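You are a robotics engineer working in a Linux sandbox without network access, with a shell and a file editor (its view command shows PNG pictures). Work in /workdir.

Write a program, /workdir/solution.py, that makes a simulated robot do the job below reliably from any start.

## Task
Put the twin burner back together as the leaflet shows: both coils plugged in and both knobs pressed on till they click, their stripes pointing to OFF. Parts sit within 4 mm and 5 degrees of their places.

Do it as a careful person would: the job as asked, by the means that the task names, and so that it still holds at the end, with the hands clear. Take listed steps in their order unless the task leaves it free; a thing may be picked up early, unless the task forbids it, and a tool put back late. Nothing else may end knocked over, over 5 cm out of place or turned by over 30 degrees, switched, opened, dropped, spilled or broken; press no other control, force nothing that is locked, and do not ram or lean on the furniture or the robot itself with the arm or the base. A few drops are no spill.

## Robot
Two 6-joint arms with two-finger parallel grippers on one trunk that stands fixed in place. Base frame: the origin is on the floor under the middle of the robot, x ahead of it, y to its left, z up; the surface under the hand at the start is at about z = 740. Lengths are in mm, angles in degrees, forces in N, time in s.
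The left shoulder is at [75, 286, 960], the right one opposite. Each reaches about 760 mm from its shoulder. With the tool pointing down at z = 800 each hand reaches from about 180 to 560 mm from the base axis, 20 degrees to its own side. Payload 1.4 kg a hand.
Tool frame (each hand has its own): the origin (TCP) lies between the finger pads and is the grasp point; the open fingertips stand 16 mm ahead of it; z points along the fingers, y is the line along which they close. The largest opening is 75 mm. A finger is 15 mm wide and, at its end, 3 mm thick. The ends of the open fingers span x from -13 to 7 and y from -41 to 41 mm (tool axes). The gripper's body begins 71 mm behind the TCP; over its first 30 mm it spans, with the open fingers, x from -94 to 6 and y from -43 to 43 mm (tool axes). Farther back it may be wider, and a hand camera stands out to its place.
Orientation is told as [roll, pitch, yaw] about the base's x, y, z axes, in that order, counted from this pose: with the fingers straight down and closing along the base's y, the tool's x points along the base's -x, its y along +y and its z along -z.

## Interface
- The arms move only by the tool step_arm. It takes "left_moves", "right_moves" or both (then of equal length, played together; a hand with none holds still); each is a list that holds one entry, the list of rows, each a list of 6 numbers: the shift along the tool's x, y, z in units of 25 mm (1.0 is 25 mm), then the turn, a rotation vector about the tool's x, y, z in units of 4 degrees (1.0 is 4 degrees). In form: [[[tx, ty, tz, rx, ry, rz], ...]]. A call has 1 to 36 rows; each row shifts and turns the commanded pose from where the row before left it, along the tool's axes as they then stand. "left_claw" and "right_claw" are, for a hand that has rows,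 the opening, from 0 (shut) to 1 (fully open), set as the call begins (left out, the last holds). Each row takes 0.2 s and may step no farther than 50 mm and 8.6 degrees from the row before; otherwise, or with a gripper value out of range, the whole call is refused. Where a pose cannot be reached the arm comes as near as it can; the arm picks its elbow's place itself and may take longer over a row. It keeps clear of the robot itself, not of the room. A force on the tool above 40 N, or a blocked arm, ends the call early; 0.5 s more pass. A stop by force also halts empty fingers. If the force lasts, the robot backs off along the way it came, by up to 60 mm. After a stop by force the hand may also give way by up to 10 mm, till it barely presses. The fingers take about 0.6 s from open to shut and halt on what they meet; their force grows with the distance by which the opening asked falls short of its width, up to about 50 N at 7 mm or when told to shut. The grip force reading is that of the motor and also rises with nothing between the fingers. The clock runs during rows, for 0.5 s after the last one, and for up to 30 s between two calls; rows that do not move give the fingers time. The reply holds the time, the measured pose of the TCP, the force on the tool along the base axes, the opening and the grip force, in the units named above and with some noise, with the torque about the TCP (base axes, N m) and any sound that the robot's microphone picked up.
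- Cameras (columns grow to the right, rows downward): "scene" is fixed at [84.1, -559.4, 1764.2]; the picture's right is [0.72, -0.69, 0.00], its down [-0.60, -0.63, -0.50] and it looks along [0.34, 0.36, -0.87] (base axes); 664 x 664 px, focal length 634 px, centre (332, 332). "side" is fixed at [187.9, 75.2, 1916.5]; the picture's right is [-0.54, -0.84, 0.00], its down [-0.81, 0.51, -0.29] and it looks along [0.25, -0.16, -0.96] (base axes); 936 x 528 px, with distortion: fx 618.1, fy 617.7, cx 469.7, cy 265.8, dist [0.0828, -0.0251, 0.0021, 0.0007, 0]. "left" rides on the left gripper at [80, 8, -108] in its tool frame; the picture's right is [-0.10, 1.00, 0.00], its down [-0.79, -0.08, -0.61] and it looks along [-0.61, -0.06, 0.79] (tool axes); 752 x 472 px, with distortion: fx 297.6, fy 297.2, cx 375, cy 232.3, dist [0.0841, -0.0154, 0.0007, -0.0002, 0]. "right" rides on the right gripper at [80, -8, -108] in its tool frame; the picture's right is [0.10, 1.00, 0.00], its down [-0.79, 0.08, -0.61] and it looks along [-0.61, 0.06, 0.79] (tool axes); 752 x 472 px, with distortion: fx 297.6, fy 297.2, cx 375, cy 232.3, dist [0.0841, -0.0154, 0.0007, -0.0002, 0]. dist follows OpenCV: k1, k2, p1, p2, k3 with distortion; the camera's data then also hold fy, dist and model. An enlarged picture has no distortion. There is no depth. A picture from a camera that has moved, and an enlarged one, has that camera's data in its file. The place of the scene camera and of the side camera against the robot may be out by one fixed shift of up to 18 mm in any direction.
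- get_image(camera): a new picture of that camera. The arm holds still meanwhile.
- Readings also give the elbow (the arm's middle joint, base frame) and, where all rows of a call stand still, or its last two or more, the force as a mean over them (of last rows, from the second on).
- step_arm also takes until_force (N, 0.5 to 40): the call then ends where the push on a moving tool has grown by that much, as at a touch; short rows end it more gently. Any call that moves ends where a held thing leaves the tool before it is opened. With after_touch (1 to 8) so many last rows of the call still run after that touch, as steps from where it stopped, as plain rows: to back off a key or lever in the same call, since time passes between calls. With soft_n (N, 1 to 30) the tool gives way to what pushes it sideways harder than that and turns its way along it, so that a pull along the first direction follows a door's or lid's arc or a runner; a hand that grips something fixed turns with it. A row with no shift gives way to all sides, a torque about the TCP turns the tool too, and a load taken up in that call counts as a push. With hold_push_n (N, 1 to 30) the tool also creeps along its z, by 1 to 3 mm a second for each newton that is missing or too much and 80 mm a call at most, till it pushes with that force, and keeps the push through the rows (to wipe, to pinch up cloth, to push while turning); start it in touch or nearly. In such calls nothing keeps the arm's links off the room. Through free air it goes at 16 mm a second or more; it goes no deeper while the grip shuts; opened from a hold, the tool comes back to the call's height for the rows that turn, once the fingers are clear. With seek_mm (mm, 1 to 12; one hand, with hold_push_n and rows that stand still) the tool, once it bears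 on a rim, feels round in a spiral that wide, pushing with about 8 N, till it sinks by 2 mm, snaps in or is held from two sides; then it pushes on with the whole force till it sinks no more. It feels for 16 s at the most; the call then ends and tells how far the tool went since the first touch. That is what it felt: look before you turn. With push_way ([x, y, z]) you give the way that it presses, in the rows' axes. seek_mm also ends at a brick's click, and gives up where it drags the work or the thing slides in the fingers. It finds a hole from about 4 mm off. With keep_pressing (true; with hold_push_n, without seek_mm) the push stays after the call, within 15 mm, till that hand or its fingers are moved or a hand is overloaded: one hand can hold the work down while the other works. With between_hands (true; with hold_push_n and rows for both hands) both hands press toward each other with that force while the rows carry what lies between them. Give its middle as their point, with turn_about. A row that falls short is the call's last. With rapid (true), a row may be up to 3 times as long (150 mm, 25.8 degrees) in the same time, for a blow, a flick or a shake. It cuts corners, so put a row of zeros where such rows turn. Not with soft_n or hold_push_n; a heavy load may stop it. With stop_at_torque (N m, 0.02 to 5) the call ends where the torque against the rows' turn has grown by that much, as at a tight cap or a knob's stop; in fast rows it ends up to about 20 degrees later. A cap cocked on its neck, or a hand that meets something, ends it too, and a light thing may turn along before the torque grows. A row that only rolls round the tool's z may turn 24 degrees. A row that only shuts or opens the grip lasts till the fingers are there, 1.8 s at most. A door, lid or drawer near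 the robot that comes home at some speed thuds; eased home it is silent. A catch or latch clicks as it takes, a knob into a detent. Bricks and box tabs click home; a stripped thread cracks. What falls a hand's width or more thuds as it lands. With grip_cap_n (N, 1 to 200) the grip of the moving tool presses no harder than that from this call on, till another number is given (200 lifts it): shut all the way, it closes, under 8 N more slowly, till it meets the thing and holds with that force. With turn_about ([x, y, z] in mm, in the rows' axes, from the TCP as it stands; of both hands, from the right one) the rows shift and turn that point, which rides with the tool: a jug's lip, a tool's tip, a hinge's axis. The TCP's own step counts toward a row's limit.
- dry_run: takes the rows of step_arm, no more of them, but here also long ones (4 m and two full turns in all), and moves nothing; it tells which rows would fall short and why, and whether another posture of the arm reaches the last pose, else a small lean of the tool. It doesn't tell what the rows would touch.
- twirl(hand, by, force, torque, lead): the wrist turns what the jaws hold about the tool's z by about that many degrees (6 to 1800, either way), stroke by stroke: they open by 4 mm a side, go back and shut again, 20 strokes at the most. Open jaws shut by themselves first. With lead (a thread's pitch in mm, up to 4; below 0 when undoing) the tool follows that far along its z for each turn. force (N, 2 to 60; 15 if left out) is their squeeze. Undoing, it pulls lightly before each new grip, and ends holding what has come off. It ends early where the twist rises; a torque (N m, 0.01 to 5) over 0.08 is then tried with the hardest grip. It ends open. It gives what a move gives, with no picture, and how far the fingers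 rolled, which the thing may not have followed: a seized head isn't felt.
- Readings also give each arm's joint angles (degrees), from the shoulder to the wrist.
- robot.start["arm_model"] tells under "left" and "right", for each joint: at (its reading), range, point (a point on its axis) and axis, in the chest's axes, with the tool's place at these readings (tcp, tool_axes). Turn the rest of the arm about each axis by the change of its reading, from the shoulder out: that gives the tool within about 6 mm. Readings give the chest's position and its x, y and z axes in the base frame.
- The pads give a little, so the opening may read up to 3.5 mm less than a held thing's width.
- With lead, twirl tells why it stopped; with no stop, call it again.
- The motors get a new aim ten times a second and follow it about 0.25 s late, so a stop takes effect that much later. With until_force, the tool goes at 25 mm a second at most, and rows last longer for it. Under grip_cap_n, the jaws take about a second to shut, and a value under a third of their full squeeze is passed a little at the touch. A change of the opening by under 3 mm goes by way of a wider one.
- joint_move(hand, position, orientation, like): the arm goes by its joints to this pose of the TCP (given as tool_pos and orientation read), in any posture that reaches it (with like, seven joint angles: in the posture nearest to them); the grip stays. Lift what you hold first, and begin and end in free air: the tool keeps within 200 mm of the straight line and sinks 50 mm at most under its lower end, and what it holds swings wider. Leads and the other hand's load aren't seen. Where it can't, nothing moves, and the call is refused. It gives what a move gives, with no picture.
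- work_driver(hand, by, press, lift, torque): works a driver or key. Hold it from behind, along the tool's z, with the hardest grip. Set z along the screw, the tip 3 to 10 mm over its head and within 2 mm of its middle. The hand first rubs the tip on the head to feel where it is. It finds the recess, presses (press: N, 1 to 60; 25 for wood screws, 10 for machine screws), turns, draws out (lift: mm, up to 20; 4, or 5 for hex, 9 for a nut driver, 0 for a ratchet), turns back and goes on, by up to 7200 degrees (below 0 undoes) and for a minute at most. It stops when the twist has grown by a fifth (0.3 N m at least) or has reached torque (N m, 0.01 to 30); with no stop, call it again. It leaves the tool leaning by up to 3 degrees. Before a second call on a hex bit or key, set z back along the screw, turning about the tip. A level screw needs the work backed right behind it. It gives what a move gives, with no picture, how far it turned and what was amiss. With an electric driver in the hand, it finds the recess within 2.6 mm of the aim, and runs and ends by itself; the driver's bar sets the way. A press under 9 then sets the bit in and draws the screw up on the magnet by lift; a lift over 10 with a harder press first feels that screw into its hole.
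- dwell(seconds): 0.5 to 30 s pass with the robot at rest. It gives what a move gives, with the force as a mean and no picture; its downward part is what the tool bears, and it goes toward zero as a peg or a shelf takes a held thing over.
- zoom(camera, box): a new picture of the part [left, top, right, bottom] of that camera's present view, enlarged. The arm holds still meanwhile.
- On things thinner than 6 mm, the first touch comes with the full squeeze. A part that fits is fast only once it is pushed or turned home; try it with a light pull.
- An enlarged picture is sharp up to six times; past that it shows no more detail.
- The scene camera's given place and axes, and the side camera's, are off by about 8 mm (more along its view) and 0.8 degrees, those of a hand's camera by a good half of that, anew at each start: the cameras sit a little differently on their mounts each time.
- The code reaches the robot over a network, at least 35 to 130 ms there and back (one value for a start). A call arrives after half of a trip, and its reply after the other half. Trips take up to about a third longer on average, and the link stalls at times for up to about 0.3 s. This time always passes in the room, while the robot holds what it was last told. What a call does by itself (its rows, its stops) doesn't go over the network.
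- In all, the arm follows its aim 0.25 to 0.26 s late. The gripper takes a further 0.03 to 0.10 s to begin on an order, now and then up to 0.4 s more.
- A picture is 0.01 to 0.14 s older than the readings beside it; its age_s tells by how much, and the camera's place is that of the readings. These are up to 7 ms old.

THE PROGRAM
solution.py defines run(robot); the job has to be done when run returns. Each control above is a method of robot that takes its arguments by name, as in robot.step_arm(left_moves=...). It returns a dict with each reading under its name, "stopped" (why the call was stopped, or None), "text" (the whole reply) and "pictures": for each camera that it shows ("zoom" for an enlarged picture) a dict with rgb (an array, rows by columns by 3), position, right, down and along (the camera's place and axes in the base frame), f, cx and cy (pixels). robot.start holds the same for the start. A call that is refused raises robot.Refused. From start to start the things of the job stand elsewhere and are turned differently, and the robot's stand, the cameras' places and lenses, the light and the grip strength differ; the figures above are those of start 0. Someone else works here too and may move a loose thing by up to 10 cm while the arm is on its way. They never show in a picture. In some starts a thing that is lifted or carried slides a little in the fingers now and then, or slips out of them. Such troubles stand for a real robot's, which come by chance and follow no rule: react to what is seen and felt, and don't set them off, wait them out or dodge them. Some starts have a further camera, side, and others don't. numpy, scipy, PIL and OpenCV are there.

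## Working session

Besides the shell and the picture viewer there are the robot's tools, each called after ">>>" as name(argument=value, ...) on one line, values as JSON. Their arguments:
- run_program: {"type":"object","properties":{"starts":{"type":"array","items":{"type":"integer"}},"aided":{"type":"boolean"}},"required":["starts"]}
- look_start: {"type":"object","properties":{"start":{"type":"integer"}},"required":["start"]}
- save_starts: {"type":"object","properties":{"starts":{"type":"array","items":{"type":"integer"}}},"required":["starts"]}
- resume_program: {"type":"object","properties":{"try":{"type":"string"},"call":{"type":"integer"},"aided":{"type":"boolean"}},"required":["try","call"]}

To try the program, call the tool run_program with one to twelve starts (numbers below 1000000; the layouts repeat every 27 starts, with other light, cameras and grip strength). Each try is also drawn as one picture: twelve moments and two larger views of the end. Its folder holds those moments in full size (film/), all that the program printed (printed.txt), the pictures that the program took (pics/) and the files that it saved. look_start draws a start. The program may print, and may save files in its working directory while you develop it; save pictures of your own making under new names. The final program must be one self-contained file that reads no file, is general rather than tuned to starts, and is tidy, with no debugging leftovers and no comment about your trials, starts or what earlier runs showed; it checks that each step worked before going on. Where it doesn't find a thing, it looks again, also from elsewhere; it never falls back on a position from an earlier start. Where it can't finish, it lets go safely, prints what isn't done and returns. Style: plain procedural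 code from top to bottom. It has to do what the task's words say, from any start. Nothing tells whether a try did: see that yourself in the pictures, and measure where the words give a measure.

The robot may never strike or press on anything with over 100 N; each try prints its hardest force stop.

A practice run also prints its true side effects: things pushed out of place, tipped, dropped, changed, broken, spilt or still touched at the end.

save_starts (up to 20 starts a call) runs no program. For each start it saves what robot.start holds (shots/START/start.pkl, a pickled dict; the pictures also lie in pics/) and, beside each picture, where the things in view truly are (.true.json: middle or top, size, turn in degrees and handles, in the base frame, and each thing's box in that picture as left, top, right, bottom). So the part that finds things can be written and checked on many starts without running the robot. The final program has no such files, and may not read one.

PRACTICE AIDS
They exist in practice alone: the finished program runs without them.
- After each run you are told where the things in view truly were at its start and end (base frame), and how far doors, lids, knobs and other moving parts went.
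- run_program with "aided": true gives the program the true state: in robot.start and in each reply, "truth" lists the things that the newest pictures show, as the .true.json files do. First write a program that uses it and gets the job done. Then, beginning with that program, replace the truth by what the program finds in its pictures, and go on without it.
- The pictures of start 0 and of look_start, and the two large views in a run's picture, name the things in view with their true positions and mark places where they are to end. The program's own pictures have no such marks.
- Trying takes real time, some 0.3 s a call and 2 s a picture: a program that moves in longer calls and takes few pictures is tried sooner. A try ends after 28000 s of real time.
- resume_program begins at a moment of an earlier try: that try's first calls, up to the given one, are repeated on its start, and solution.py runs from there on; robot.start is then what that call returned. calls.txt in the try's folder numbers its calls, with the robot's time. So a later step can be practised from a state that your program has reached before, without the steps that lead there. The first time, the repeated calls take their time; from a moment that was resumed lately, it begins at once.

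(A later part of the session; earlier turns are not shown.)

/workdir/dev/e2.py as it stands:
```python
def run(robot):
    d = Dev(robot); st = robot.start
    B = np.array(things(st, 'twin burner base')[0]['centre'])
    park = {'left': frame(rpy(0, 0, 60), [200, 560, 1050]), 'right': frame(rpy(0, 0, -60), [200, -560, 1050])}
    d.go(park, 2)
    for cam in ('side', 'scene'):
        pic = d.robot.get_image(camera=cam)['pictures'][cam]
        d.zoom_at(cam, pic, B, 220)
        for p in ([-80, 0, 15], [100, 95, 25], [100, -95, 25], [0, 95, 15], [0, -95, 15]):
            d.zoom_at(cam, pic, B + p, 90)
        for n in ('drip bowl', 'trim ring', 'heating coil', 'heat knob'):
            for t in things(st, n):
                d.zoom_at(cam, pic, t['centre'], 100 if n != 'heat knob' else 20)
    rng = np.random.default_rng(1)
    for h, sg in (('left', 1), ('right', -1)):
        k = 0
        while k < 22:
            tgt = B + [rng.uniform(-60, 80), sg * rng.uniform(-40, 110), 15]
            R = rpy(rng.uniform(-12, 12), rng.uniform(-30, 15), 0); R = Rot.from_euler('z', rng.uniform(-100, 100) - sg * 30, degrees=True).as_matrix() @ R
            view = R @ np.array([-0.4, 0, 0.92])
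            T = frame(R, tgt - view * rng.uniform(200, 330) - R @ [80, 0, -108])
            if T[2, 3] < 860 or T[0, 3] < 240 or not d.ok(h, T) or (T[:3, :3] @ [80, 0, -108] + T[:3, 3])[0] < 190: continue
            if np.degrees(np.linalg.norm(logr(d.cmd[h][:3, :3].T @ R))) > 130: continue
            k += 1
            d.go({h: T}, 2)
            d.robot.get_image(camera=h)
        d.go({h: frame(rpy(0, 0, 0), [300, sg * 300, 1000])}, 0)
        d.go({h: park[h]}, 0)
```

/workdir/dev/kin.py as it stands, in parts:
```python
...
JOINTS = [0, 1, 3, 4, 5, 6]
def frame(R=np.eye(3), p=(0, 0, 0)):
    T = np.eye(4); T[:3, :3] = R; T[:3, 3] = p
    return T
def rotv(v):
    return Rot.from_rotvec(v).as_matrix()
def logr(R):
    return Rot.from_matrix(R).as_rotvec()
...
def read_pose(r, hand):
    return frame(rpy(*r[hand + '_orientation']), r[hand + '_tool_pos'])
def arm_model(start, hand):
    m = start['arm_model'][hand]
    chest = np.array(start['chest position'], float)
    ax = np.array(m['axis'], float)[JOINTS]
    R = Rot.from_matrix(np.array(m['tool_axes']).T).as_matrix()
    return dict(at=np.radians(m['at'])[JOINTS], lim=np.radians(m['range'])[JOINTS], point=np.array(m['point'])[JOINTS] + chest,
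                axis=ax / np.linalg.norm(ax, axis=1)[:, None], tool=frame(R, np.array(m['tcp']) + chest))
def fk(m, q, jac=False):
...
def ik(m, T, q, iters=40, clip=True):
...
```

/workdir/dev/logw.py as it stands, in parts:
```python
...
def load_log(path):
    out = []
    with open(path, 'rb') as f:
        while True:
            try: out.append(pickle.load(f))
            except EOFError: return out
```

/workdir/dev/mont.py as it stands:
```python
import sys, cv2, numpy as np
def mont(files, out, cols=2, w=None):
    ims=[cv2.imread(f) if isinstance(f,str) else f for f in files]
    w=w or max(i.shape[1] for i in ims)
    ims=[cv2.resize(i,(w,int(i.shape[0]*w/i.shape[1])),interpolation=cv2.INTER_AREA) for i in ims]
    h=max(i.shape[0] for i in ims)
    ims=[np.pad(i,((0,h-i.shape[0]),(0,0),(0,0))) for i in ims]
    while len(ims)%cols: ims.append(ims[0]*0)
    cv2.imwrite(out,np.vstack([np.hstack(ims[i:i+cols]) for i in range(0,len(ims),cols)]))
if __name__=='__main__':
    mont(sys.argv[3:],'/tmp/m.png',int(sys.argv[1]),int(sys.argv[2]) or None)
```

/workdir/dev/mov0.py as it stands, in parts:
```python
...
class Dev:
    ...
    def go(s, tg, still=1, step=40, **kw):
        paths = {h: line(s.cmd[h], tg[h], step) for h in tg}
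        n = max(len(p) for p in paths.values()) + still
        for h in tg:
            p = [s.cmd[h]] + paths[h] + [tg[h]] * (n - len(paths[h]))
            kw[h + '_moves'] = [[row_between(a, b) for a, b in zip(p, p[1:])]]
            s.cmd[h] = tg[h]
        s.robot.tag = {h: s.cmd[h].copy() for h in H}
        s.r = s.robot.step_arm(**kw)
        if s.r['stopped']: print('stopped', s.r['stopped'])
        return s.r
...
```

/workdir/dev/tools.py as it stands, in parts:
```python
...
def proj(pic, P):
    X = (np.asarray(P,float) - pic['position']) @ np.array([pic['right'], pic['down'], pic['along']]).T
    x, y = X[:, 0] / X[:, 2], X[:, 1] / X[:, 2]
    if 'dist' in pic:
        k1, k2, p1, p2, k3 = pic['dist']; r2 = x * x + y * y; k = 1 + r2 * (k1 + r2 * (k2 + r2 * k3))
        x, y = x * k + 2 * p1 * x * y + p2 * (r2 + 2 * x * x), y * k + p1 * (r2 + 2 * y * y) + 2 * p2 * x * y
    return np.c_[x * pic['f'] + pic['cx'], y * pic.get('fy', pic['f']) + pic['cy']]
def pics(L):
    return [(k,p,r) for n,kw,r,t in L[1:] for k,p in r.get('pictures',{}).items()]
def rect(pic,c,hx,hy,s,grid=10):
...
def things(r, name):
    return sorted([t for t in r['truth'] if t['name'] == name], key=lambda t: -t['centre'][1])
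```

View /tmp/m.png

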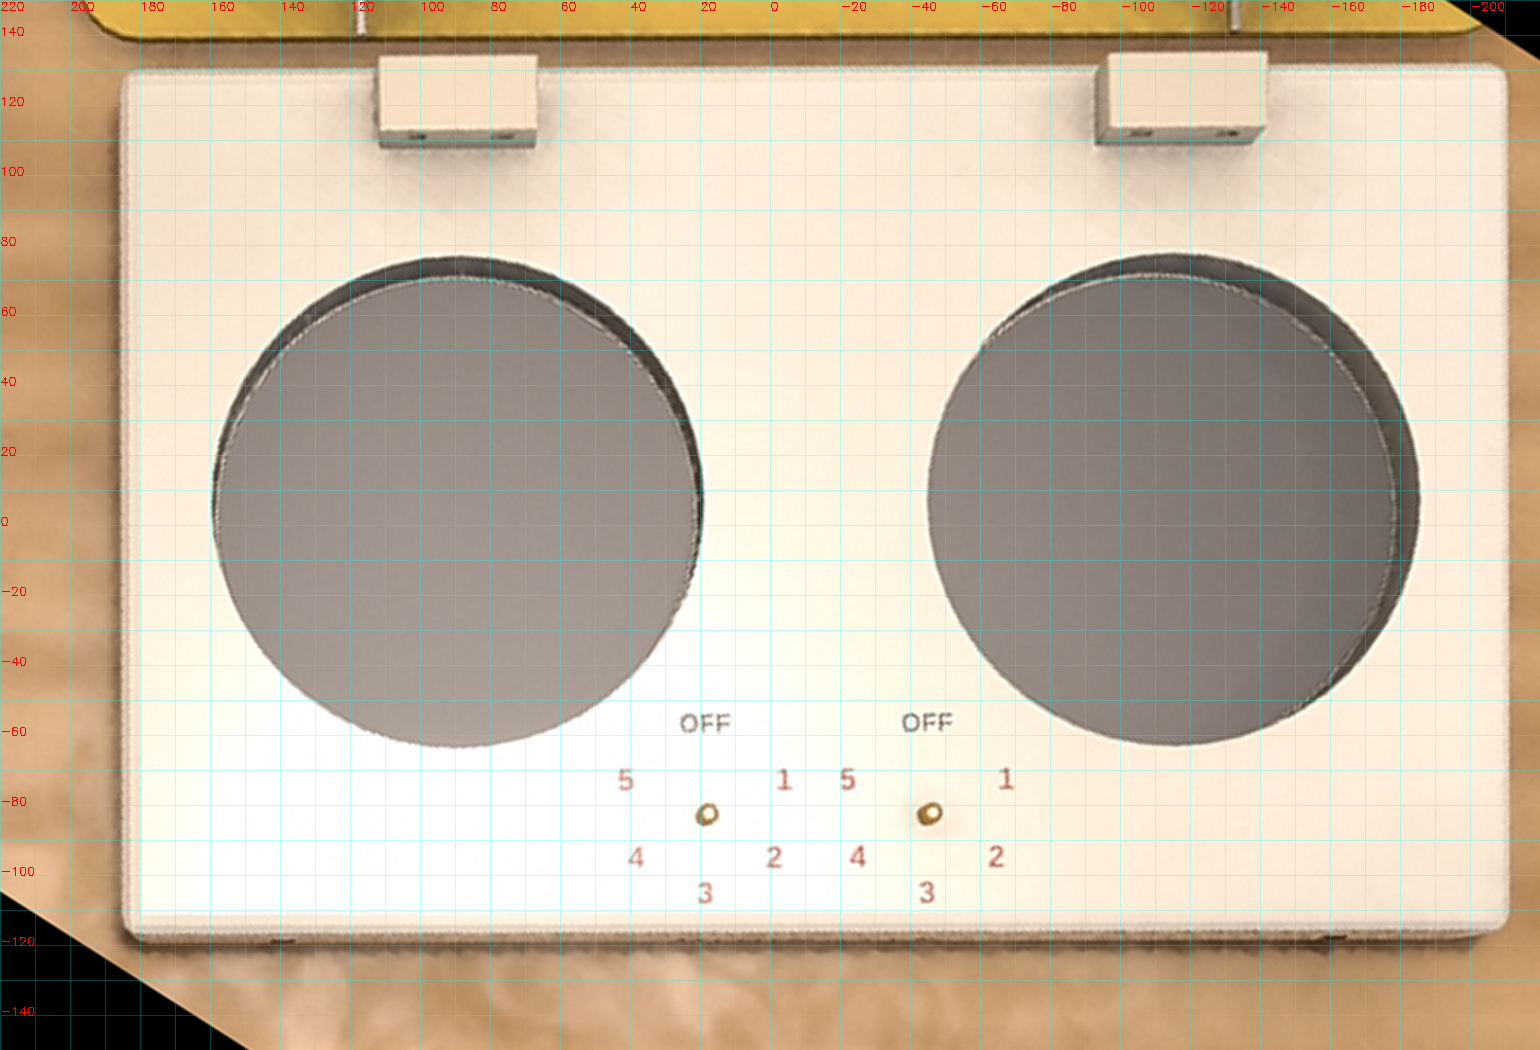

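View /tmp/n.png

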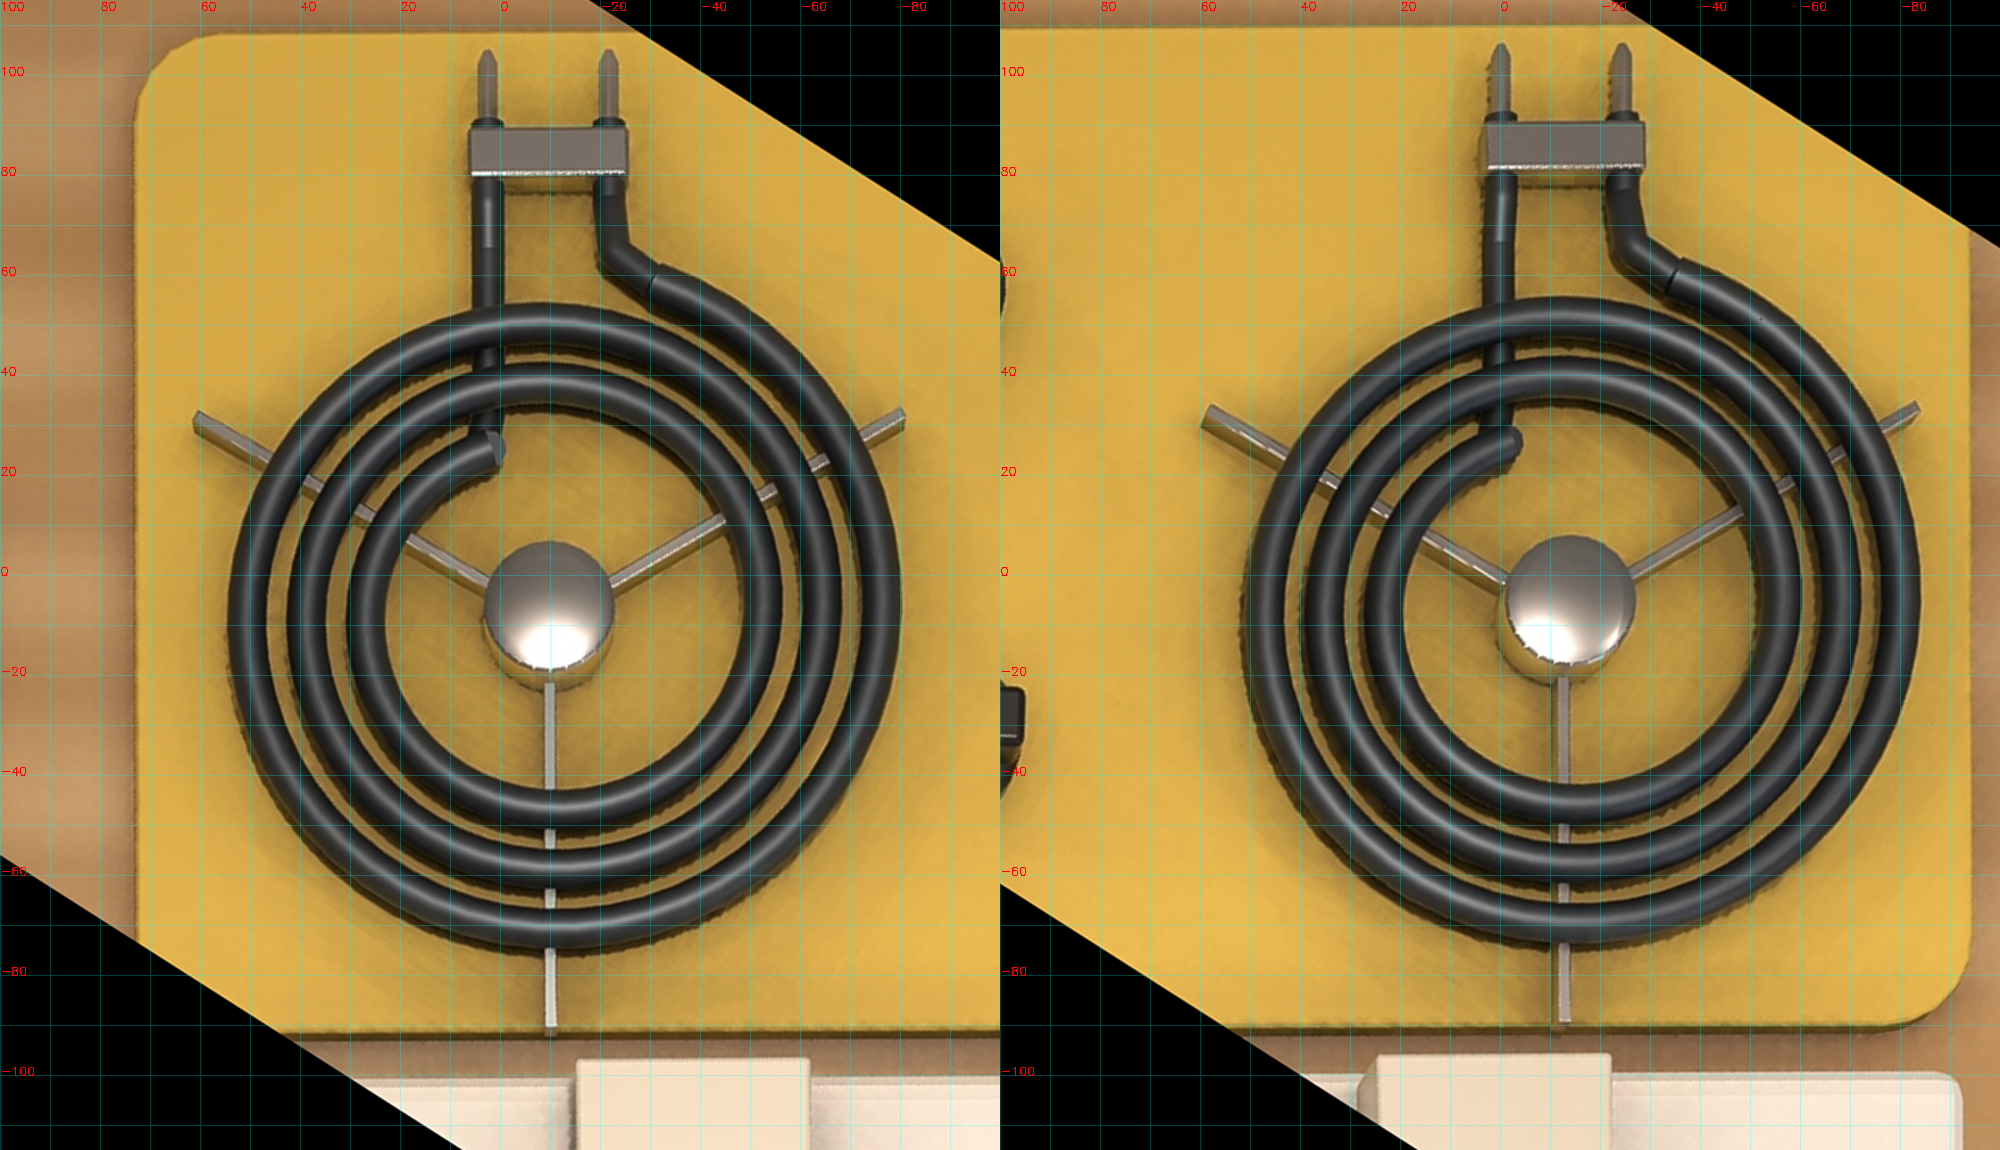

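```bash
cd /workdir/dev; cat > vis.py <<'EOF'
import cv2
ANY, BRIGHT, PALE = 0, 1, 2

def unit(v):
    v = np.asarray(v, float)
    return v / (np.linalg.norm(v, axis=-1, keepdims=True) + 1e-12)

def apply(T, P):
    return np.asarray(P, float) @ T[:3, :3].T + T[:3, 3]

def make_view(pic):
    rgb = cv2.GaussianBlur(pic['rgb'].astype(np.float32), (0, 0), 0.7)
    axes = Rot.from_matrix(np.array([pic['right'], pic['down'], pic['along']]).T).as_matrix()
    return dict(rgb=rgb, pose=frame(axes, pic['position']), f=np.array([pic['f'], pic.get('fy', pic['f'])]),
                centre=np.array([pic['cx'], pic['cy']]) - 0.5, dist=pic.get('dist'), free=np.ones(rgb.shape[:2], np.uint8))

def project(view, P):
    X = (np.asarray(P, float) - view['pose'][:3, 3]) @ view['pose'][:3, :3]
    u = X[..., :2] / np.maximum(X[..., 2:], 1e-3)
    if view['dist'] is not None:
        k1, k2, p1, p2, _ = view['dist']
        x, y = u[..., 0], u[..., 1]
        r2 = np.minimum(x * x + y * y, 3.0)
        k = 1 + r2 * (k1 + r2 * k2)
        u = np.stack([x * k + 2 * p1 * x * y + p2 * (r2 + 2 * x * x), y * k + p1 * (r2 + 2 * y * y) + 2 * p2 * x * y], -1)
    return u * view['f'] + view['centre']

def sample(img, u, mode=cv2.INTER_LINEAR):
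    u = np.clip(u, -1e4, 1e4).astype(np.float32)
    return cv2.remap(img, u[..., 0], u[..., 1], mode)

def is_free(view, u):
    return sample(view['free'], u.reshape(-1, 1, 2) if u.ndim == 2 else u, cv2.INTER_NEAREST).reshape(u.shape[:-1]) > 0

def edges(P, along, side, kind):
    P = np.asarray(P, float)
    return np.c_[P, np.broadcast_to(along, P.shape), np.broadcast_to(side, P.shape), np.full(len(P), kind)]

def circle(c, r, sign, kind, n=72):
    a = np.arange(n) * 2 * np.pi / n
    out = np.c_[np.cos(a), np.sin(a), 0 * a]
    return edges(np.array(c) + r * out, np.cross([0, 0, 1], out), sign * out, kind)

def segment(a, b, side, kind, n):
    a, b = np.array(a, float), np.array(b, float)
    return edges(a + (b - a) * ((np.arange(n) + 0.5) / n)[:, None], unit(b - a), side, kind)

def tube(P, along, r, eye, sign, kind):
    along = np.broadcast_to(along, P.shape)
    n = unit(np.cross(along, P - eye))
    return np.vstack([edges(P + s * r * n, along, s * sign * n, kind) for s in (1, -1)])

def rod(a, b, r, eye, sign, kind, n):
    e = segment(a, b, 0, 0, n)
    return tube(e[:, :3], e[:, 3:6], r, eye, sign, kind)

def edge_pixels(view, T, E):
    P = apply(T, E[:, :3])
    u = project(view, P)
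    t = unit(project(view, P + 0.1 * E[:, 3:6] @ T[:3, :3].T) - u)
    n = np.c_[-t[:, 1], t[:, 0]]
    n *= np.where(np.sum(n * (project(view, P + 0.1 * E[:, 6:9] @ T[:3, :3].T) - u), 1) < 0, -1, 1)[:, None]
    return u, n

def edge_candidates(view, u, n, kind, reach, keep=3):
    s = np.arange(-int(reach) - 3, int(reach) + 4)
    t = np.c_[-n[:, 1], n[:, 0]]
    at = u[:, None] + s[None, :, None] * n[:, None]
    prof = sum(sample(view['rgb'], at + k * t[:, None]) for k in (-1.5, 0, 1.5)) / 3
    d = (prof[:, 2:] - prof[:, :-2]) / 2
    hi, lo = prof.max(2), prof.min(2)
    g = np.where(kind[:, None] == BRIGHT, (hi[:, 2:] - hi[:, :-2]) / 2,
                 np.where(kind[:, None] == PALE, (lo[:, 2:] - lo[:, :-2]) / 2, np.sqrt(np.mean(d * d, 2))))
    free = is_free(view, at)
    a, b, c = g[:, :-2], g[:, 1:-1], g[:, 2:]
    peak = (b > a) & (b >= c) & (b > 1.5) & free[:, :-4] & free[:, 4:]
    off = s[2:-2] + 0.5 * (a - c) / np.minimum(a - 2 * b + c, -1e-6)
    strength = np.where(peak, b, 0)
    best = np.argsort(-strength, 1)[:, :keep]
    strength = np.take_along_axis(strength, best, 1)
    strength[strength < 0.3 * strength[:, :1]] = 0
    return np.where(strength > 0, np.take_along_axis(off, best, 1), 1e3), strength

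def moved(T, x, pivot):
    R = rotv(np.radians(x[3:6]))
    return frame(R, pivot - R @ pivot + x[:3]) @ T

def fit(model, views, T0, sigma, pivot=None, reaches=(12, 6, 3), x=None, detail=None):
    pivot = T0[:3, 3] if pivot is None else pivot
    x = np.zeros(6) if x is None else np.array(x, float)
    prior = np.diag(1 / np.square(np.array(sigma, float)))
    for reach in reaches:
        T = moved(T0, x, pivot)
        J, off, strength, seen = [], [], [], []
        for view in views:
            E = model(apply(np.linalg.inv(T), view['pose'][:3, 3]))
            u, n = edge_pixels(view, T, E)
            ok = is_free(view, u)
            if ok.any():
                E, u, n = E[ok], u[ok], n[ok]
                o, s = edge_candidates(view, u, n, E[:, 9], reach)
                J.append(np.stack([np.sum(n * (project(view, apply(moved(T0, x + 0.01 * d, pivot), E[:, :3])) - u), 1) / 0.01 for d in np.eye(6)], 1))
                off.append(o); strength.append(s); seen.append((view, ok, u, n))
        if not J:
            return dict(T=T, x=x, share=0.0, count=0)
        J, off, strength = np.vstack(J), np.vstack(off), np.vstack(strength)
        dx = np.zeros(6); rows = np.arange(len(J))
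        for scale in np.geomspace(max(reach * 0.6, 1), max(reach * 0.2, 0.7), 8):
            res = off - (J @ dx)[:, None]
            w = np.minimum(strength / 8, 1) / (1 + (res / scale) ** 2) ** 2
            k = w.argmax(1)
            w, r = w[rows, k], off[rows, k]
            W = w / (4 * scale ** 2)
            A = J.T @ (J * W[:, None]) + prior
            dx = np.linalg.solve(A, J.T @ (W * r) - prior @ x)
        x = x + dx
    res = r - J @ dx
    hit = np.abs(res) < max(1.0, reaches[-1] * 0.35)
    return dict(T=moved(T0, x, pivot), x=x, share=hit.mean(), count=int(hit.sum()), info=A, res=res, w=w, seen=seen,
                rms=float(np.sqrt(np.mean(res[hit] ** 2))) if hit.any() else 9.0)

def edge_support(view, u, n, kind, blur):
    key = ('slopes', blur)
    if key not in view:
        rgb = cv2.GaussianBlur(view['rgb'], (0, 0), blur)
        layers = np.dstack([rgb.max(2), rgb.min(2)])
        g = np.dstack([cv2.Sobel(layers, cv2.CV_32F, 1, 0), cv2.Sobel(layers, cv2.CV_32F, 0, 1)]) * (blur * 2.5 / 8)
        view[key] = g * cv2.erode(view['free'], np.ones((3, 3), np.uint8), iterations=int(blur) + 1)[..., None]
    g = sample(view[key], u)
    gx, gy = g[..., :2], g[..., 2:]
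    size = np.hypot(gx, gy)
    cos = (gx * n[..., :1] + gy * n[..., 1:]) / (size + 1e-3)
    v = cos ** 3 * size / (size + 25)
    return np.where(kind == BRIGHT, v[..., 0], np.where(kind == PALE, v[..., 1], np.abs(v).max(-1)))
EOF
cat > models0.py <<'EOF'
G = dict(wy=101., wr=69.3, sx=-89., sy=31.5, sr=3., bx=100., bd=21., bw=22., bh=20., hy=12., hz=12., hw=2.3, hh=2.3, x0=-123., x1=121., fr=3., sh=13., sr2=1.8, Y=195.)
def base_model(eye, G=G):
    E = []
    for s in (1, -1):
        y = s * G['wy']
        E.append(circle([0, y, 0], G['wr'], 1, BRIGHT))
        E.append(rod([G['sx'], s * G['sy'], 2], [G['sx'], s * G['sy'], 9], G['sr'], eye, 1, PALE, 5))
        x, w, h = G['bx'], G['bw'], G['bh']
        E.append(segment([x, y - w + 1, h], [x, y + w - 1, h], [0, 0, 1], ANY, 12))
        E.append(segment([x + G['bd'], y - w + 1, h], [x + G['bd'], y + w - 1, h], [0, 0, 1], ANY, 12))
        for k in (1, -1):
            E.append(segment([x, y + k * w, 2], [x, y + k * w, h - 1], [0, k, 0], ANY, 6))
            E.append(segment([x + 1, y + k * w, h], [x + G['bd'] - 1, y + k * w, h], [0, k, 0], ANY, 6))
            for m in (1, -1):
                E.append(segment([x, y + k * G['hy'] + m * G['hw'], G['hz'] - 1.5], [x, y + k * G['hy'] + m * G['hw'], G['hz'] + 1.5], [0, m, 0], BRIGHT, 2))
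                E.append(segment([x, y + k * G['hy'] - 1.5, G['hz'] + m * G['hh']], [x, y + k * G['hy'] + 1.5, G['hz'] + m * G['hh']], [0, 0, m], BRIGHT, 2))
    r = G['fr']
    for a, b, out in (([G['x0'] + r, -185, -r], [G['x0'] + r, 185, -r], [-1, 0, 0]), ([G['x1'] - r, -70, -r], [G['x1'] - r, 70, -r], [1, 0, 0]),
                      ([-115, G['Y'] - r, -r], [115, G['Y'] - r, -r], [0, 1, 0]), ([-115, r - G['Y'], -r], [115, r - G['Y'], -r], [0, -1, 0])):
        e = rod(a, b, r, eye, -1, PALE, 30)
        e = e[np.argsort(e[:, 6:9] @ np.array(out, float) + e[:, 8], kind='stable')[:30]] if 0 else (e[:30] if -e[0, 6:9] @ (np.array(out) + [0, 0, 1.]) > 0 else e[30:])
        if (eye - np.array(a)) @ out > -8: e[:, :3] = 1e5 * np.array([0, 0, 1.])
        E.append(e)
    return np.vstack(E)
EOF
cat >> tools.py <<'EOF'
exec(open('/workdir/dev/vis.py').read())
def draw(view, res, scale=1):
    im=cv2.resize(np.clip(view['rgb'][...,::-1],0,255).astype(np.uint8),None,fx=scale,fy=scale,interpolation=cv2.INTER_CUBIC)
    k=0
    for v,ok,u,n in res.get('seen',[]):
        if v is view:
            for p,nn,r in zip(u,n,res['res'][k:k+len(u)]):
                cv2.circle(im,tuple(int(x) for x in ((p+.5)*scale-.5)*16),16,(0,255,0) if abs(r)<1 else (0,0,255),-1,cv2.LINE_AA,4)
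        k+=len(u)
    return im
EOF
cat > /tmp/a.py <<'EOF'
from tools import *
exec(open('/workdir/dev/models0.py').read())
out=[]; ims=[]
for s in (0,12,17,19):
    L=load_log(f'/workdir/runs/005_start{s}/log.pkl'); st=L[0][2]
    B=frame(p=np.array(things(st,'twin burner base')[0]['centre'])+[1,0,15])
    last=None
    for n,kw,r,t in L[1:]:
        if n=='step_arm': last=r
        for k,p in r.get('pictures',{}).items():
            if k not in ('left','right'): continue
            v=make_view(p)
            poly=np.array([[70,472],[110,365],[280,185],[310,195],[315,400],[375,360],[440,360],[445,175],[480,175],[700,385],[690,472]])
            if k=='right': poly[:,0]=752-poly[:,0]
            cv2.fillPoly(v['free'],[poly],0)
            piv=v['pose'][:3,3]
            E=base_model(apply(np.linalg.inv(B),piv)); E=E[E[:,2]<1e4]
            u,nn=edge_pixels(v,B,E)
            sh=np.stack(np.meshgrid(np.arange(-48,49,3.),np.arange(-48,49,3.)),-1).reshape(-1,2)
            sc=edge_support(v,u[None]+sh[:,None],nn[None],E[:,9][None],3).sum(1)
            d=sh[sc.argmax()]/297/1.2
            x0=np.r_[0,0,0,np.degrees(v['pose'][:3,:3]@[-d[1],d[0],0])]
            res=fit(base_model,[v],B,[8,8,8,4,4,4],piv,(16,12,8,5,3,3),x0)
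            out.append(dict(s=s,h=k,r=last,T=res['T'],B=B,view=v,share=res['share'],count=res['count']))
            if s==12 and len(ims)<6: ims.append(draw(v,res))
    print(s,np.array([o['share'] for o in out[-44:]]))
pickle.dump(out,open('/tmp/views.pkl','wb'))
mont(ims,'/tmp/m.png',2)
EOF
sed -i "s/out.append(dict(s=s/v.pop(('slopes',3)); v['rgb']=v['rgb'].astype(np.float16); out.append(dict(s=s/; s/ims.append(draw(v,res))/ims.append(draw(v,res))/" /tmp/a.py; time ./py /tmp/a.py
```

```text
0 [0.92 0.95 0.9  0.88 0.99 0.63 0.9  0.95 0.9  0.83 0.91 0.89 0.87 0.91 0.86 0.93 0.48 0.91 0.65 0.96 0.87 0.93 0.97 0.97 0.96 0.99 0.89 0.82 0.85 0.96 0.84 0.95 0.75 0.88 0.98 0.98 1.   0.91 0.91
 0.71 0.93 0.75 0.17 0.96]
12 [0.87 0.9  0.72 0.63 0.76 0.14 0.88 0.98 0.85 0.88 0.89 0.85 0.76 0.31 0.84 0.86 0.74 0.83 0.94 0.86 0.86 0.93 0.47 0.77 0.98 0.49 0.95 0.71 0.81 0.92 0.83 0.95 0.81 0.8  0.94 0.85 0.91 0.81 0.83
 0.99 0.8  0.84 0.81 0.85]
17 [0.88 0.95 0.76 0.92 0.89 0.94 0.86 0.8  0.92 0.89 0.88 0.84 0.76 0.82 1.   0.71 0.87 0.83 0.86 0.86 0.87 0.96 0.97 0.75 0.69 0.78 0.88 0.88 0.92 0.94 0.9  0.96 0.77 0.85 0.81 0.96 0.93 0.9  0.88
 0.87 0.86 0.86 0.92 0.89]
19 [0.95 0.88 0.78 0.93 0.93 0.94 0.88 0.85 0.82 0.96 0.79 0.78 0.91 0.89 1.   0.75 0.92 0.95 0.93 0.87 0.93 0.9  0.84 0.75 0.78 0.76 0.88 0.84 0.78 0.89 0.9  0.85 0.81 0.93 0.92 0.88 0.87 0.76 0.93
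 0.86 0.86 0.83 1.   0.8 ]
real	0m55.833s
user	0m50.875s
sys	0m5.488s
```

View /tmp/m.png

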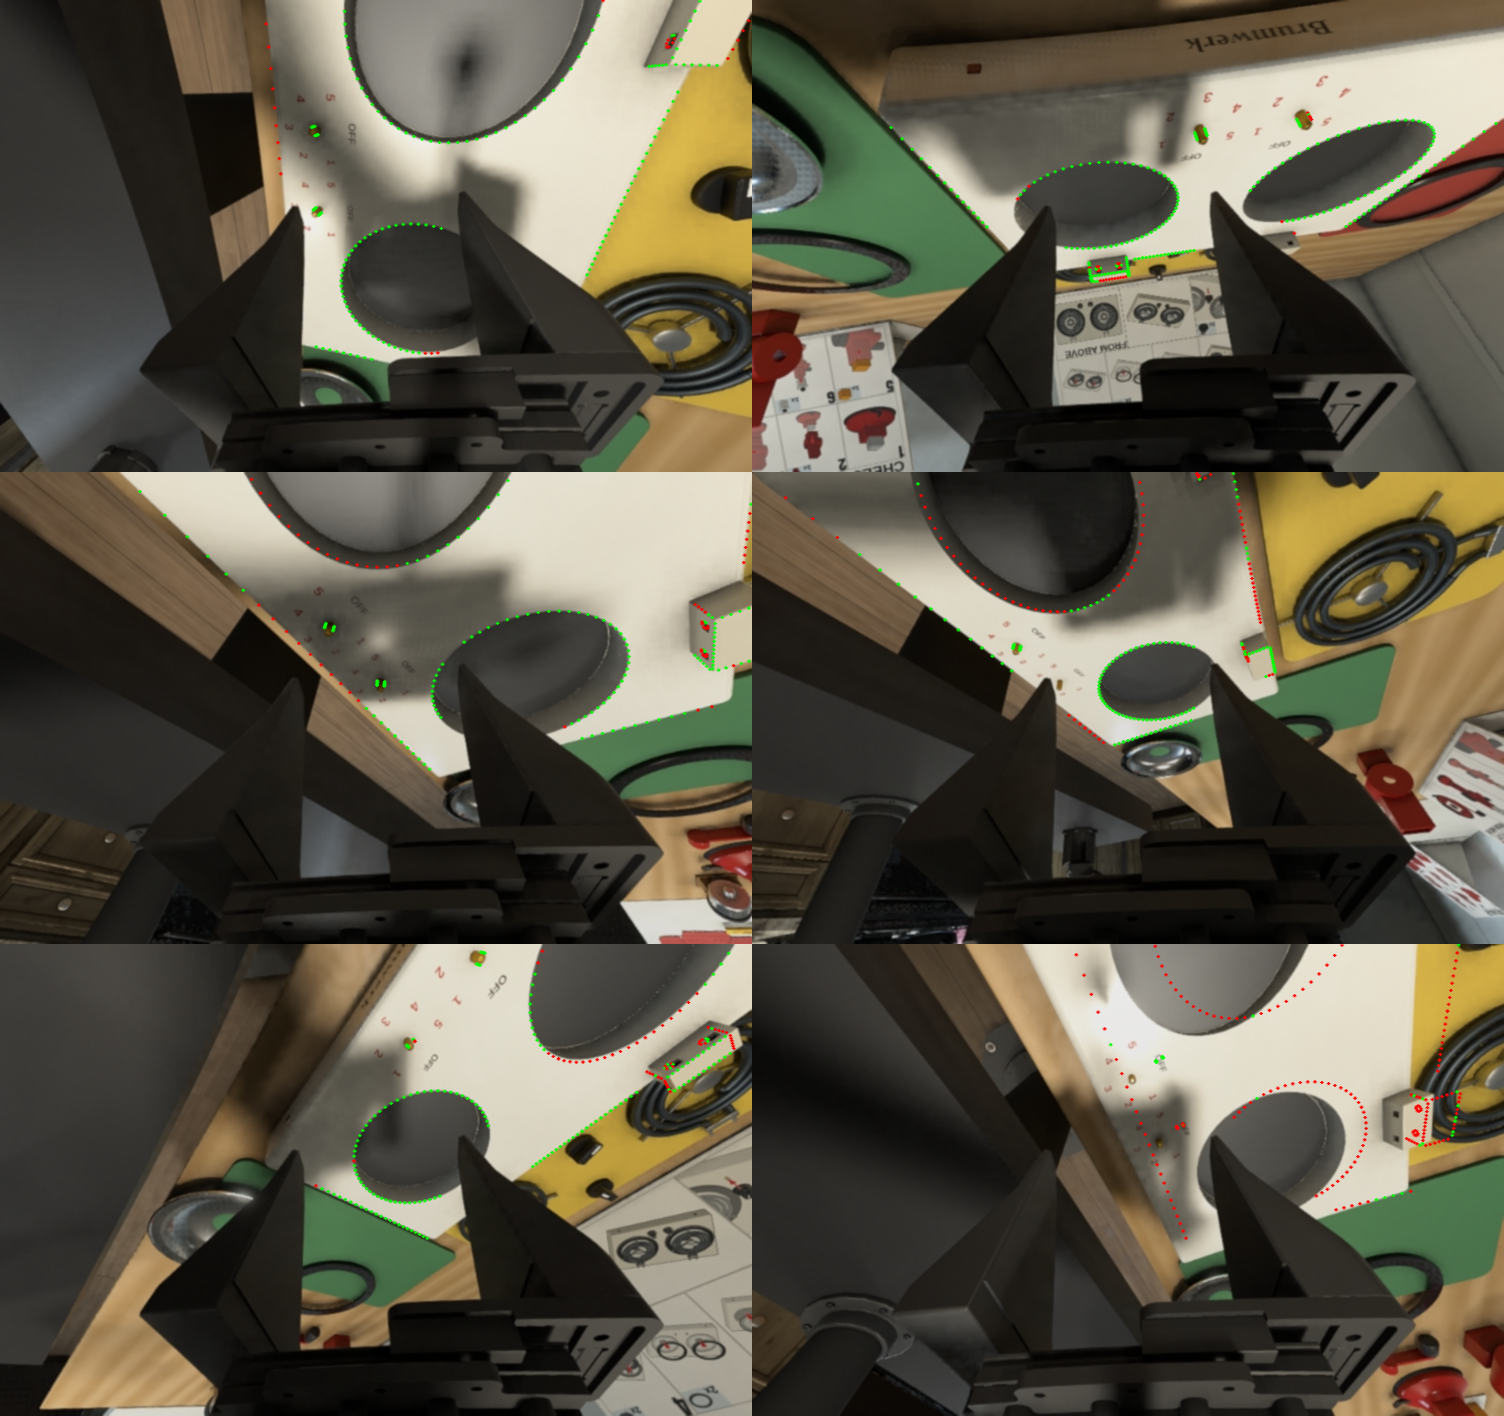

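```bash
cd /workdir/dev; cat > /tmp/b.py <<'EOF'
from tools import *
exec(open('/workdir/dev/models0.py').read())
out=pickle.load(open('/tmp/views.pkl','rb'))
out=[o for o in out if o['share']>0.55]
keys=['wy','wr','sx','sy','sr','bx','bd','bw','bh','hy','hz','hw','hh','x0','x1']
cams=sorted({(o['s'],o['h']) for o in out}); NI=5
intr={c:np.zeros(NI) for c in cams}
def setv(o,d):
    v=dict(o['view']); v['f']=v['f']*(1+d[0]/100)*np.array([1,1+d[4]/100]); v['centre']=v['centre']+d[1:3]; v['dist']=np.array(v['dist'])+[d[3]/100,0,0,0,0]
    return v
for it in range(7):
    n=len(keys)+NI*len(cams); A=np.eye(n)*0.01; b=np.zeros(n); sh=[]; rm=[]
    for o in out:
        c=(o['s'],o['h']); v=setv(o,intr[c]); v['rgb']=v['rgb'].astype(np.float32); piv=v['pose'][:3,3]
        res=fit(base_model,[v],o['T'],[80]*6,piv,(5,3) if it<4 else (3,)); o['T']=T=res['T']; o['share']=res['share']; o['info']=res['info']; sh.append(res['share']); rm.append(res['rms'])
        eye=apply(np.linalg.inv(T),piv); E=base_model(eye); _,ok,u0,nn=res['seen'][0]; r=res['res']; W=res['w']
        u=project(v,apply(T,E[ok,:3])); f=lambda uu:np.clip(np.sum(nn*(uu-u),1)/0.01,-50,50)
        Jp=np.stack([f(project(v,apply(moved(T,0.01*d,piv),E[ok,:3]))) for d in np.eye(6)],1)
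        Jg=np.zeros((len(u),n))
        for i,k in enumerate(keys):
            g=dict(G); g[k]+=0.01; Jg[:,i]=f(project(v,apply(T,base_model(eye,g)[ok,:3])))
        for i in range(NI):
            Jg[:,len(keys)+NI*cams.index(c)+i]=f(project(setv(o,intr[c]+0.01*np.eye(NI)[i]),apply(T,E[ok,:3])))
        App=Jp.T@(Jp*W[:,None])+1e-3*np.eye(6); Apg=Jp.T@(Jg*W[:,None]); K=np.linalg.solve(App,Apg).T
        A+=Jg.T@(Jg*W[:,None])-K@Apg; b+=Jg.T@(W*r)-K@(Jp.T@(W*r))
    d=np.linalg.solve(A,b)*1.3
    for i,k in enumerate(keys): G[k]+=d[i]
    for j,c in enumerate(cams): intr[c]+=d[len(keys)+NI*j:][:NI]
    print(it,np.mean(sh),np.mean(rm))
print({k:round(float(G[k]),2) for k in keys})
for c in cams: print(c,intr[c])
for o in out: o['view'].pop('rgb'); o['view'].pop('free')
pickle.dump(out,open('/tmp/views2.pkl','wb'))
EOF
time ./py /tmp/b.py
```

```text
0 0.8862881944348233 0.313467403034831
1 0.9492457064786539 0.20638821461538426
2 0.9515430908733291 0.1894786385623161
3 0.9519542527897831 0.18934102488667712
4 0.9517664241719438 0.19158594515798472
5 0.9523700285144554 0.19188226373031897
6 0.9517384903071813 0.19062011656979938
{'wy': 100.82, 'wr': 69.27, 'sx': -88.63, 'sy': 31.29, 'sr': 2.88, 'bx': 99.2, 'bd': 21.43, 'bw': 22.04, 'bh': 21.7, 'hy': 12.1, 'hz': 15.5, 'hw': 2.91, 'hh': 2.7, 'x0': -120.91, 'x1': 122.29}
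(0, 'left') [-0.03  0.02  0.95  0.14  0.04]
(0, 'right') [-0.12  0.02  0.44  0.13  0.22]
(12, 'left') [-0.01  0.2   0.62  0.02 -0.12]
(12, 'right') [ 0.22 -0.02  0.03  0.24  0.17]
(17, 'left') [ 0.05  0.03 -0.1  -0.17 -0.17]
(17, 'right') [ 0.62 -0.27  2.69 -0.09 -0.52]
(19, 'left') [ 0.25  0.36  0.94 -0.15 -0.36]
(19, 'right') [ 0.35 -0.18  1.09  0.06 -0.24]
real	1m50.586s
user	1m49.771s
sys	0m0.643s
```

```bash
cd /workdir/dev; cat > /tmp/c.py <<'EOF'
from tools import *
from scipy.optimize import least_squares
out=pickle.load(open('/tmp/views2.pkl','rb'))
for s in (0,12,17,19):
  st=load_log(f'/workdir/runs/005_start{s}/log.pkl')[0][2]
  for h in ('left','right'):
    m=arm_model(st,h); D=[]
    for o in out:
        if o['s']!=s or o['h']!=h or o['share']<0.88: continue
        C=np.linalg.inv(o['info'])
        if np.sqrt(np.diag(C)[3:]).max()>0.6: continue
        B=o['B'].copy(); B[2,3]=788
        cam=B@np.linalg.inv(o['T'])@o['view']['pose']
        Tr=read_pose(o['r'],h); q,_=ik(m,Tr,np.radians(o['r'][h+'_joint angles'])[JOINTS])
        D.append((q,Tr,cam,o['view']['pose']))
    X=np.linalg.inv(D[0][1])@D[0][3]
    rows=[]
    for q,Tr,cam,rep in D:
        Tt=cam@np.linalg.inv(X); qt,_=ik(m,Tt,q,clip=False)
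        rows.append(np.r_[np.degrees(q),np.degrees(qt-q),Tt[:3,3]-Tr[:3,3],np.degrees(logr(Tt[:3,:3]@Tr[:3,:3].T))])
    rows=np.array(rows)
    if s==0 and h=='left': print(np.round(rows,1))
    print(s,h,len(D),'mean',rows.mean(0)[6:],'sd',rows.std(0)[6:])
    def res(x):
        R=[]
        for q,Tr,cam,rep in D:
            P=fk(m,q+np.radians(x[:6]))@frame(rotv(np.radians(x[9:12])),x[6:9])@X
            R+=[(P[:3,3]-cam[:3,3]),np.degrees(logr(P[:3,:3]@cam[:3,:3].T))*3]
        return np.r_[np.concatenate(R),x[:6]/3,x[6:9]/4,x[9:12]/0.7]
    r=least_squares(res,np.zeros(12)); print('   x',r.x,'rms',np.sqrt(np.mean(r.fun[:-12].reshape(-1,6)**2,0))/[1,1,1,3,3,3])
EOF
time ./py /tmp/c.py
```

```text
[[ 80.3   7.1 106.1  64.5 104.4  86.2  -1.7   1.8   2.8  -2.6   1.7  -3.3  13.    9.7 -21.1   3.1  -1.2  -1.4]
 [ 51.7  -0.7 119.3  65.   67.  -67.    0.4   2.    2.6  -3.8   1.1  -1.2   1.7   0.8 -19.5   0.9  -0.6  -1.6]
 [ 27.7   5.6 107.   72.6  63.3 -84.3   0.6   1.7   1.3  -2.2   0.5  -1.    1.3  -2.3 -14.3   0.5   0.2  -1.6]
 [ 71.9   8.9  94.3  72.7  86.   29.6  -0.9   1.7   3.   -3.    1.5  -2.3   9.8   3.5 -21.8   1.9  -1.1  -1.4]
 [ 69.6  -5.7 108.5  77.5  84.1 -36.9   0.    1.4   3.   -2.8   1.3  -1.7   4.4   1.9 -17.6   1.8  -0.6  -1.7]
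 [ 60.1   6.9 116.2  57.4  94.3  70.1  -1.4   2.4   2.1  -2.9   1.6  -3.1   8.1  10.  -19.9   2.4  -0.4  -1.7]
 [ 69.1   2.3 118.5  38.1  86.2   5.8  -1.1   3.1   1.4  -2.4   1.1  -2.9  10.4   5.2 -21.6   2.6  -1.2  -1.3]
 [ 49.4  -3.9 129.4  34.4  57.  -34.1   0.1   3.2   1.   -2.5   1.   -1.8   3.6   0.8 -18.9   1.5  -0.6  -1.2]
 [ 61.1   6.4 115.5  51.4  88.4  28.2  -1.3   2.8   1.8  -3.1   1.3  -2.7   9.8   6.5 -20.8   2.   -0.6  -1.3]
 [ 36.3   5.8 115.   54.8  53.7 -54.    0.5   2.3   1.   -2.5   0.8  -0.9   2.2  -1.8 -15.9   0.8  -0.3  -1.2]
 [ 67.    8.4 103.8  58.2  82.8  55.7  -1.2   2.1   2.3  -2.6   1.5  -2.7  10.2   6.6 -22.7   2.2  -1.1  -1.3]
 [ 59.   -9.4 126.6  53.5  82.9   6.9  -0.9   2.6   2.3  -3.3   1.2  -2.8   7.2   5.1 -19.6   1.9  -0.7  -1.7]
 [ 64.4 -10.2 123.4  53.9  68.  -12.8  -0.3   2.4   2.3  -2.9   1.4  -1.9   5.8   2.6 -20.5   1.8  -1.1  -1.1]
 [ 47.5 -20.  122.1  65.3  72.2 -14.3  -0.2   1.8   2.6  -2.9   0.9  -2.1   4.8   1.6 -17.7   1.5  -0.4  -1.6]
 [ 70.1  -8.4 125.2  56.7  87.9 116.4  -1.8   1.7   3.3  -2.8   1.6  -3.3   8.3  11.8 -23.1   2.7  -1.   -1.3]
 [ 60.1   7.9 112.5  57.   92.5  69.4  -1.6   2.3   1.9  -2.8   1.5  -3.   10.1   8.9 -19.6   2.1  -0.6  -1.4]]
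0 left 16 mean [ -0.66   2.2    2.17  -2.81   1.25  -2.29   6.91   4.43 -19.66   1.86  -0.71  -1.42] sd [0.8  0.52 0.7  0.36 0.34 0.78 3.49 4.13 2.33 0.68 0.38 0.2 ]
   x [-0.83  1.36  1.02 -0.49  1.34 -2.41 -3.36  0.72  9.57  0.07 -0.29  0.11] rms [1.2  1.69 1.3  0.3  0.2  0.22]
0 right 16 mean [  0.3    1.17   3.1   -3.99   2.21   0.98   4.04  -2.36 -18.79  -1.03  -2.01  -0.57] sd [0.35 0.71 0.71 0.27 0.37 0.34 1.98 1.24 1.43 0.29 0.41 0.19]
   x [-0.17  0.66  1.43 -1.2   2.26  0.54 -1.98  2.94  9.98 -0.15 -0.61 -0.04] rms [0.95 1.66 1.09 0.23 0.25 0.29]
12 left 19 mean [ -0.77   2.88  -0.28  -0.62  -0.44  -5.41   4.74   4.18 -15.75   1.57   1.26  -4.45] sd [0.5  0.34 0.7  0.66 0.28 0.41 1.5  2.51 1.5  1.1  0.88 0.22]
   x [-0.9   2.   -0.31  0.09 -0.22 -5.16 -1.   -1.86  5.69  0.27  0.33  0.32] rms [1.12 1.68 1.79 0.23 0.2  0.18]
12 right 20 mean [  0.36   2.09   0.43  -2.03   0.68  -4.67   3.32   3.55 -16.44  -1.02  -1.34   4.71] sd [0.26 0.44 0.75 0.44 0.44 0.23 2.66 1.42 1.37 0.71 0.74 0.24]
   x [ 0.1   1.45  0.34 -0.85  0.82 -4.58 -3.89  2.77  5.68 -0.27 -0.71 -0.31] rms [1.   1.   1.16 0.22 0.22 0.25]
17 left 19 mean [ 0.2   2.86 -3.11  1.36  2.3  -2.21  7.14 -1.59 -7.37  2.15 -2.01 -1.9 ] sd [0.38 1.83 4.22 2.1  0.29 0.32 3.14 2.99 4.13 0.78 0.6  0.46]
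   x [-0.07  2.05 -0.53 -0.03  2.36 -2.22 -5.92 -0.52 -3.55 -0.01 -0.57  0.13] rms [1.36 1.4  3.26 0.75 0.44 0.17]
17 right 19 mean [ 0.52  0.44  1.5  -2.62  1.65  0.69  2.12  1.09 -8.9   0.02 -1.91 -0.01] sd [0.2  0.52 0.78 0.31 0.12 0.31 1.58 2.18 1.43 0.27 0.14 0.21]
   x [ 0.7   0.94  1.25 -2.87  1.39  0.7  -1.18 -3.73 -1.5   0.18 -0.22  0.13] rms [1.1  0.93 0.81 0.22 0.14 0.21]
19 left 21 mean [  1.69  -0.57   3.59  -5.15   1.87   2.96  -5.94  -9.2  -10.34  -1.73  -2.15   1.44] sd [0.29 0.71 1.17 0.62 0.26 0.26 1.97 1.51 2.07 0.71 0.31 0.26]
   x [ 1.61 -0.18  2.61 -4.44  1.84  2.72  0.62 -0.7   0.88 -0.16 -0.08 -0.13] rms [1.56 1.98 1.37 0.28 0.28 0.23]
19 right 16 mean [ 0.27  0.93 -0.11 -1.11  1.62  1.21  4.22  2.38 -6.31 -0.4  -1.57 -0.99] sd [0.34 0.56 0.89 0.34 0.36 0.49 2.9  3.33 1.92 0.41 0.34 0.21]
   x [ 0.41  0.8   1.5  -2.23  1.23  1.27 -6.34 -0.22 -4.93  0.13 -0.67  0.07] rms [1.25 1.01 0.93 0.21 0.2  0.34]
real	0m9.528s
user	0m8.125s
sys	0m0.724s
```

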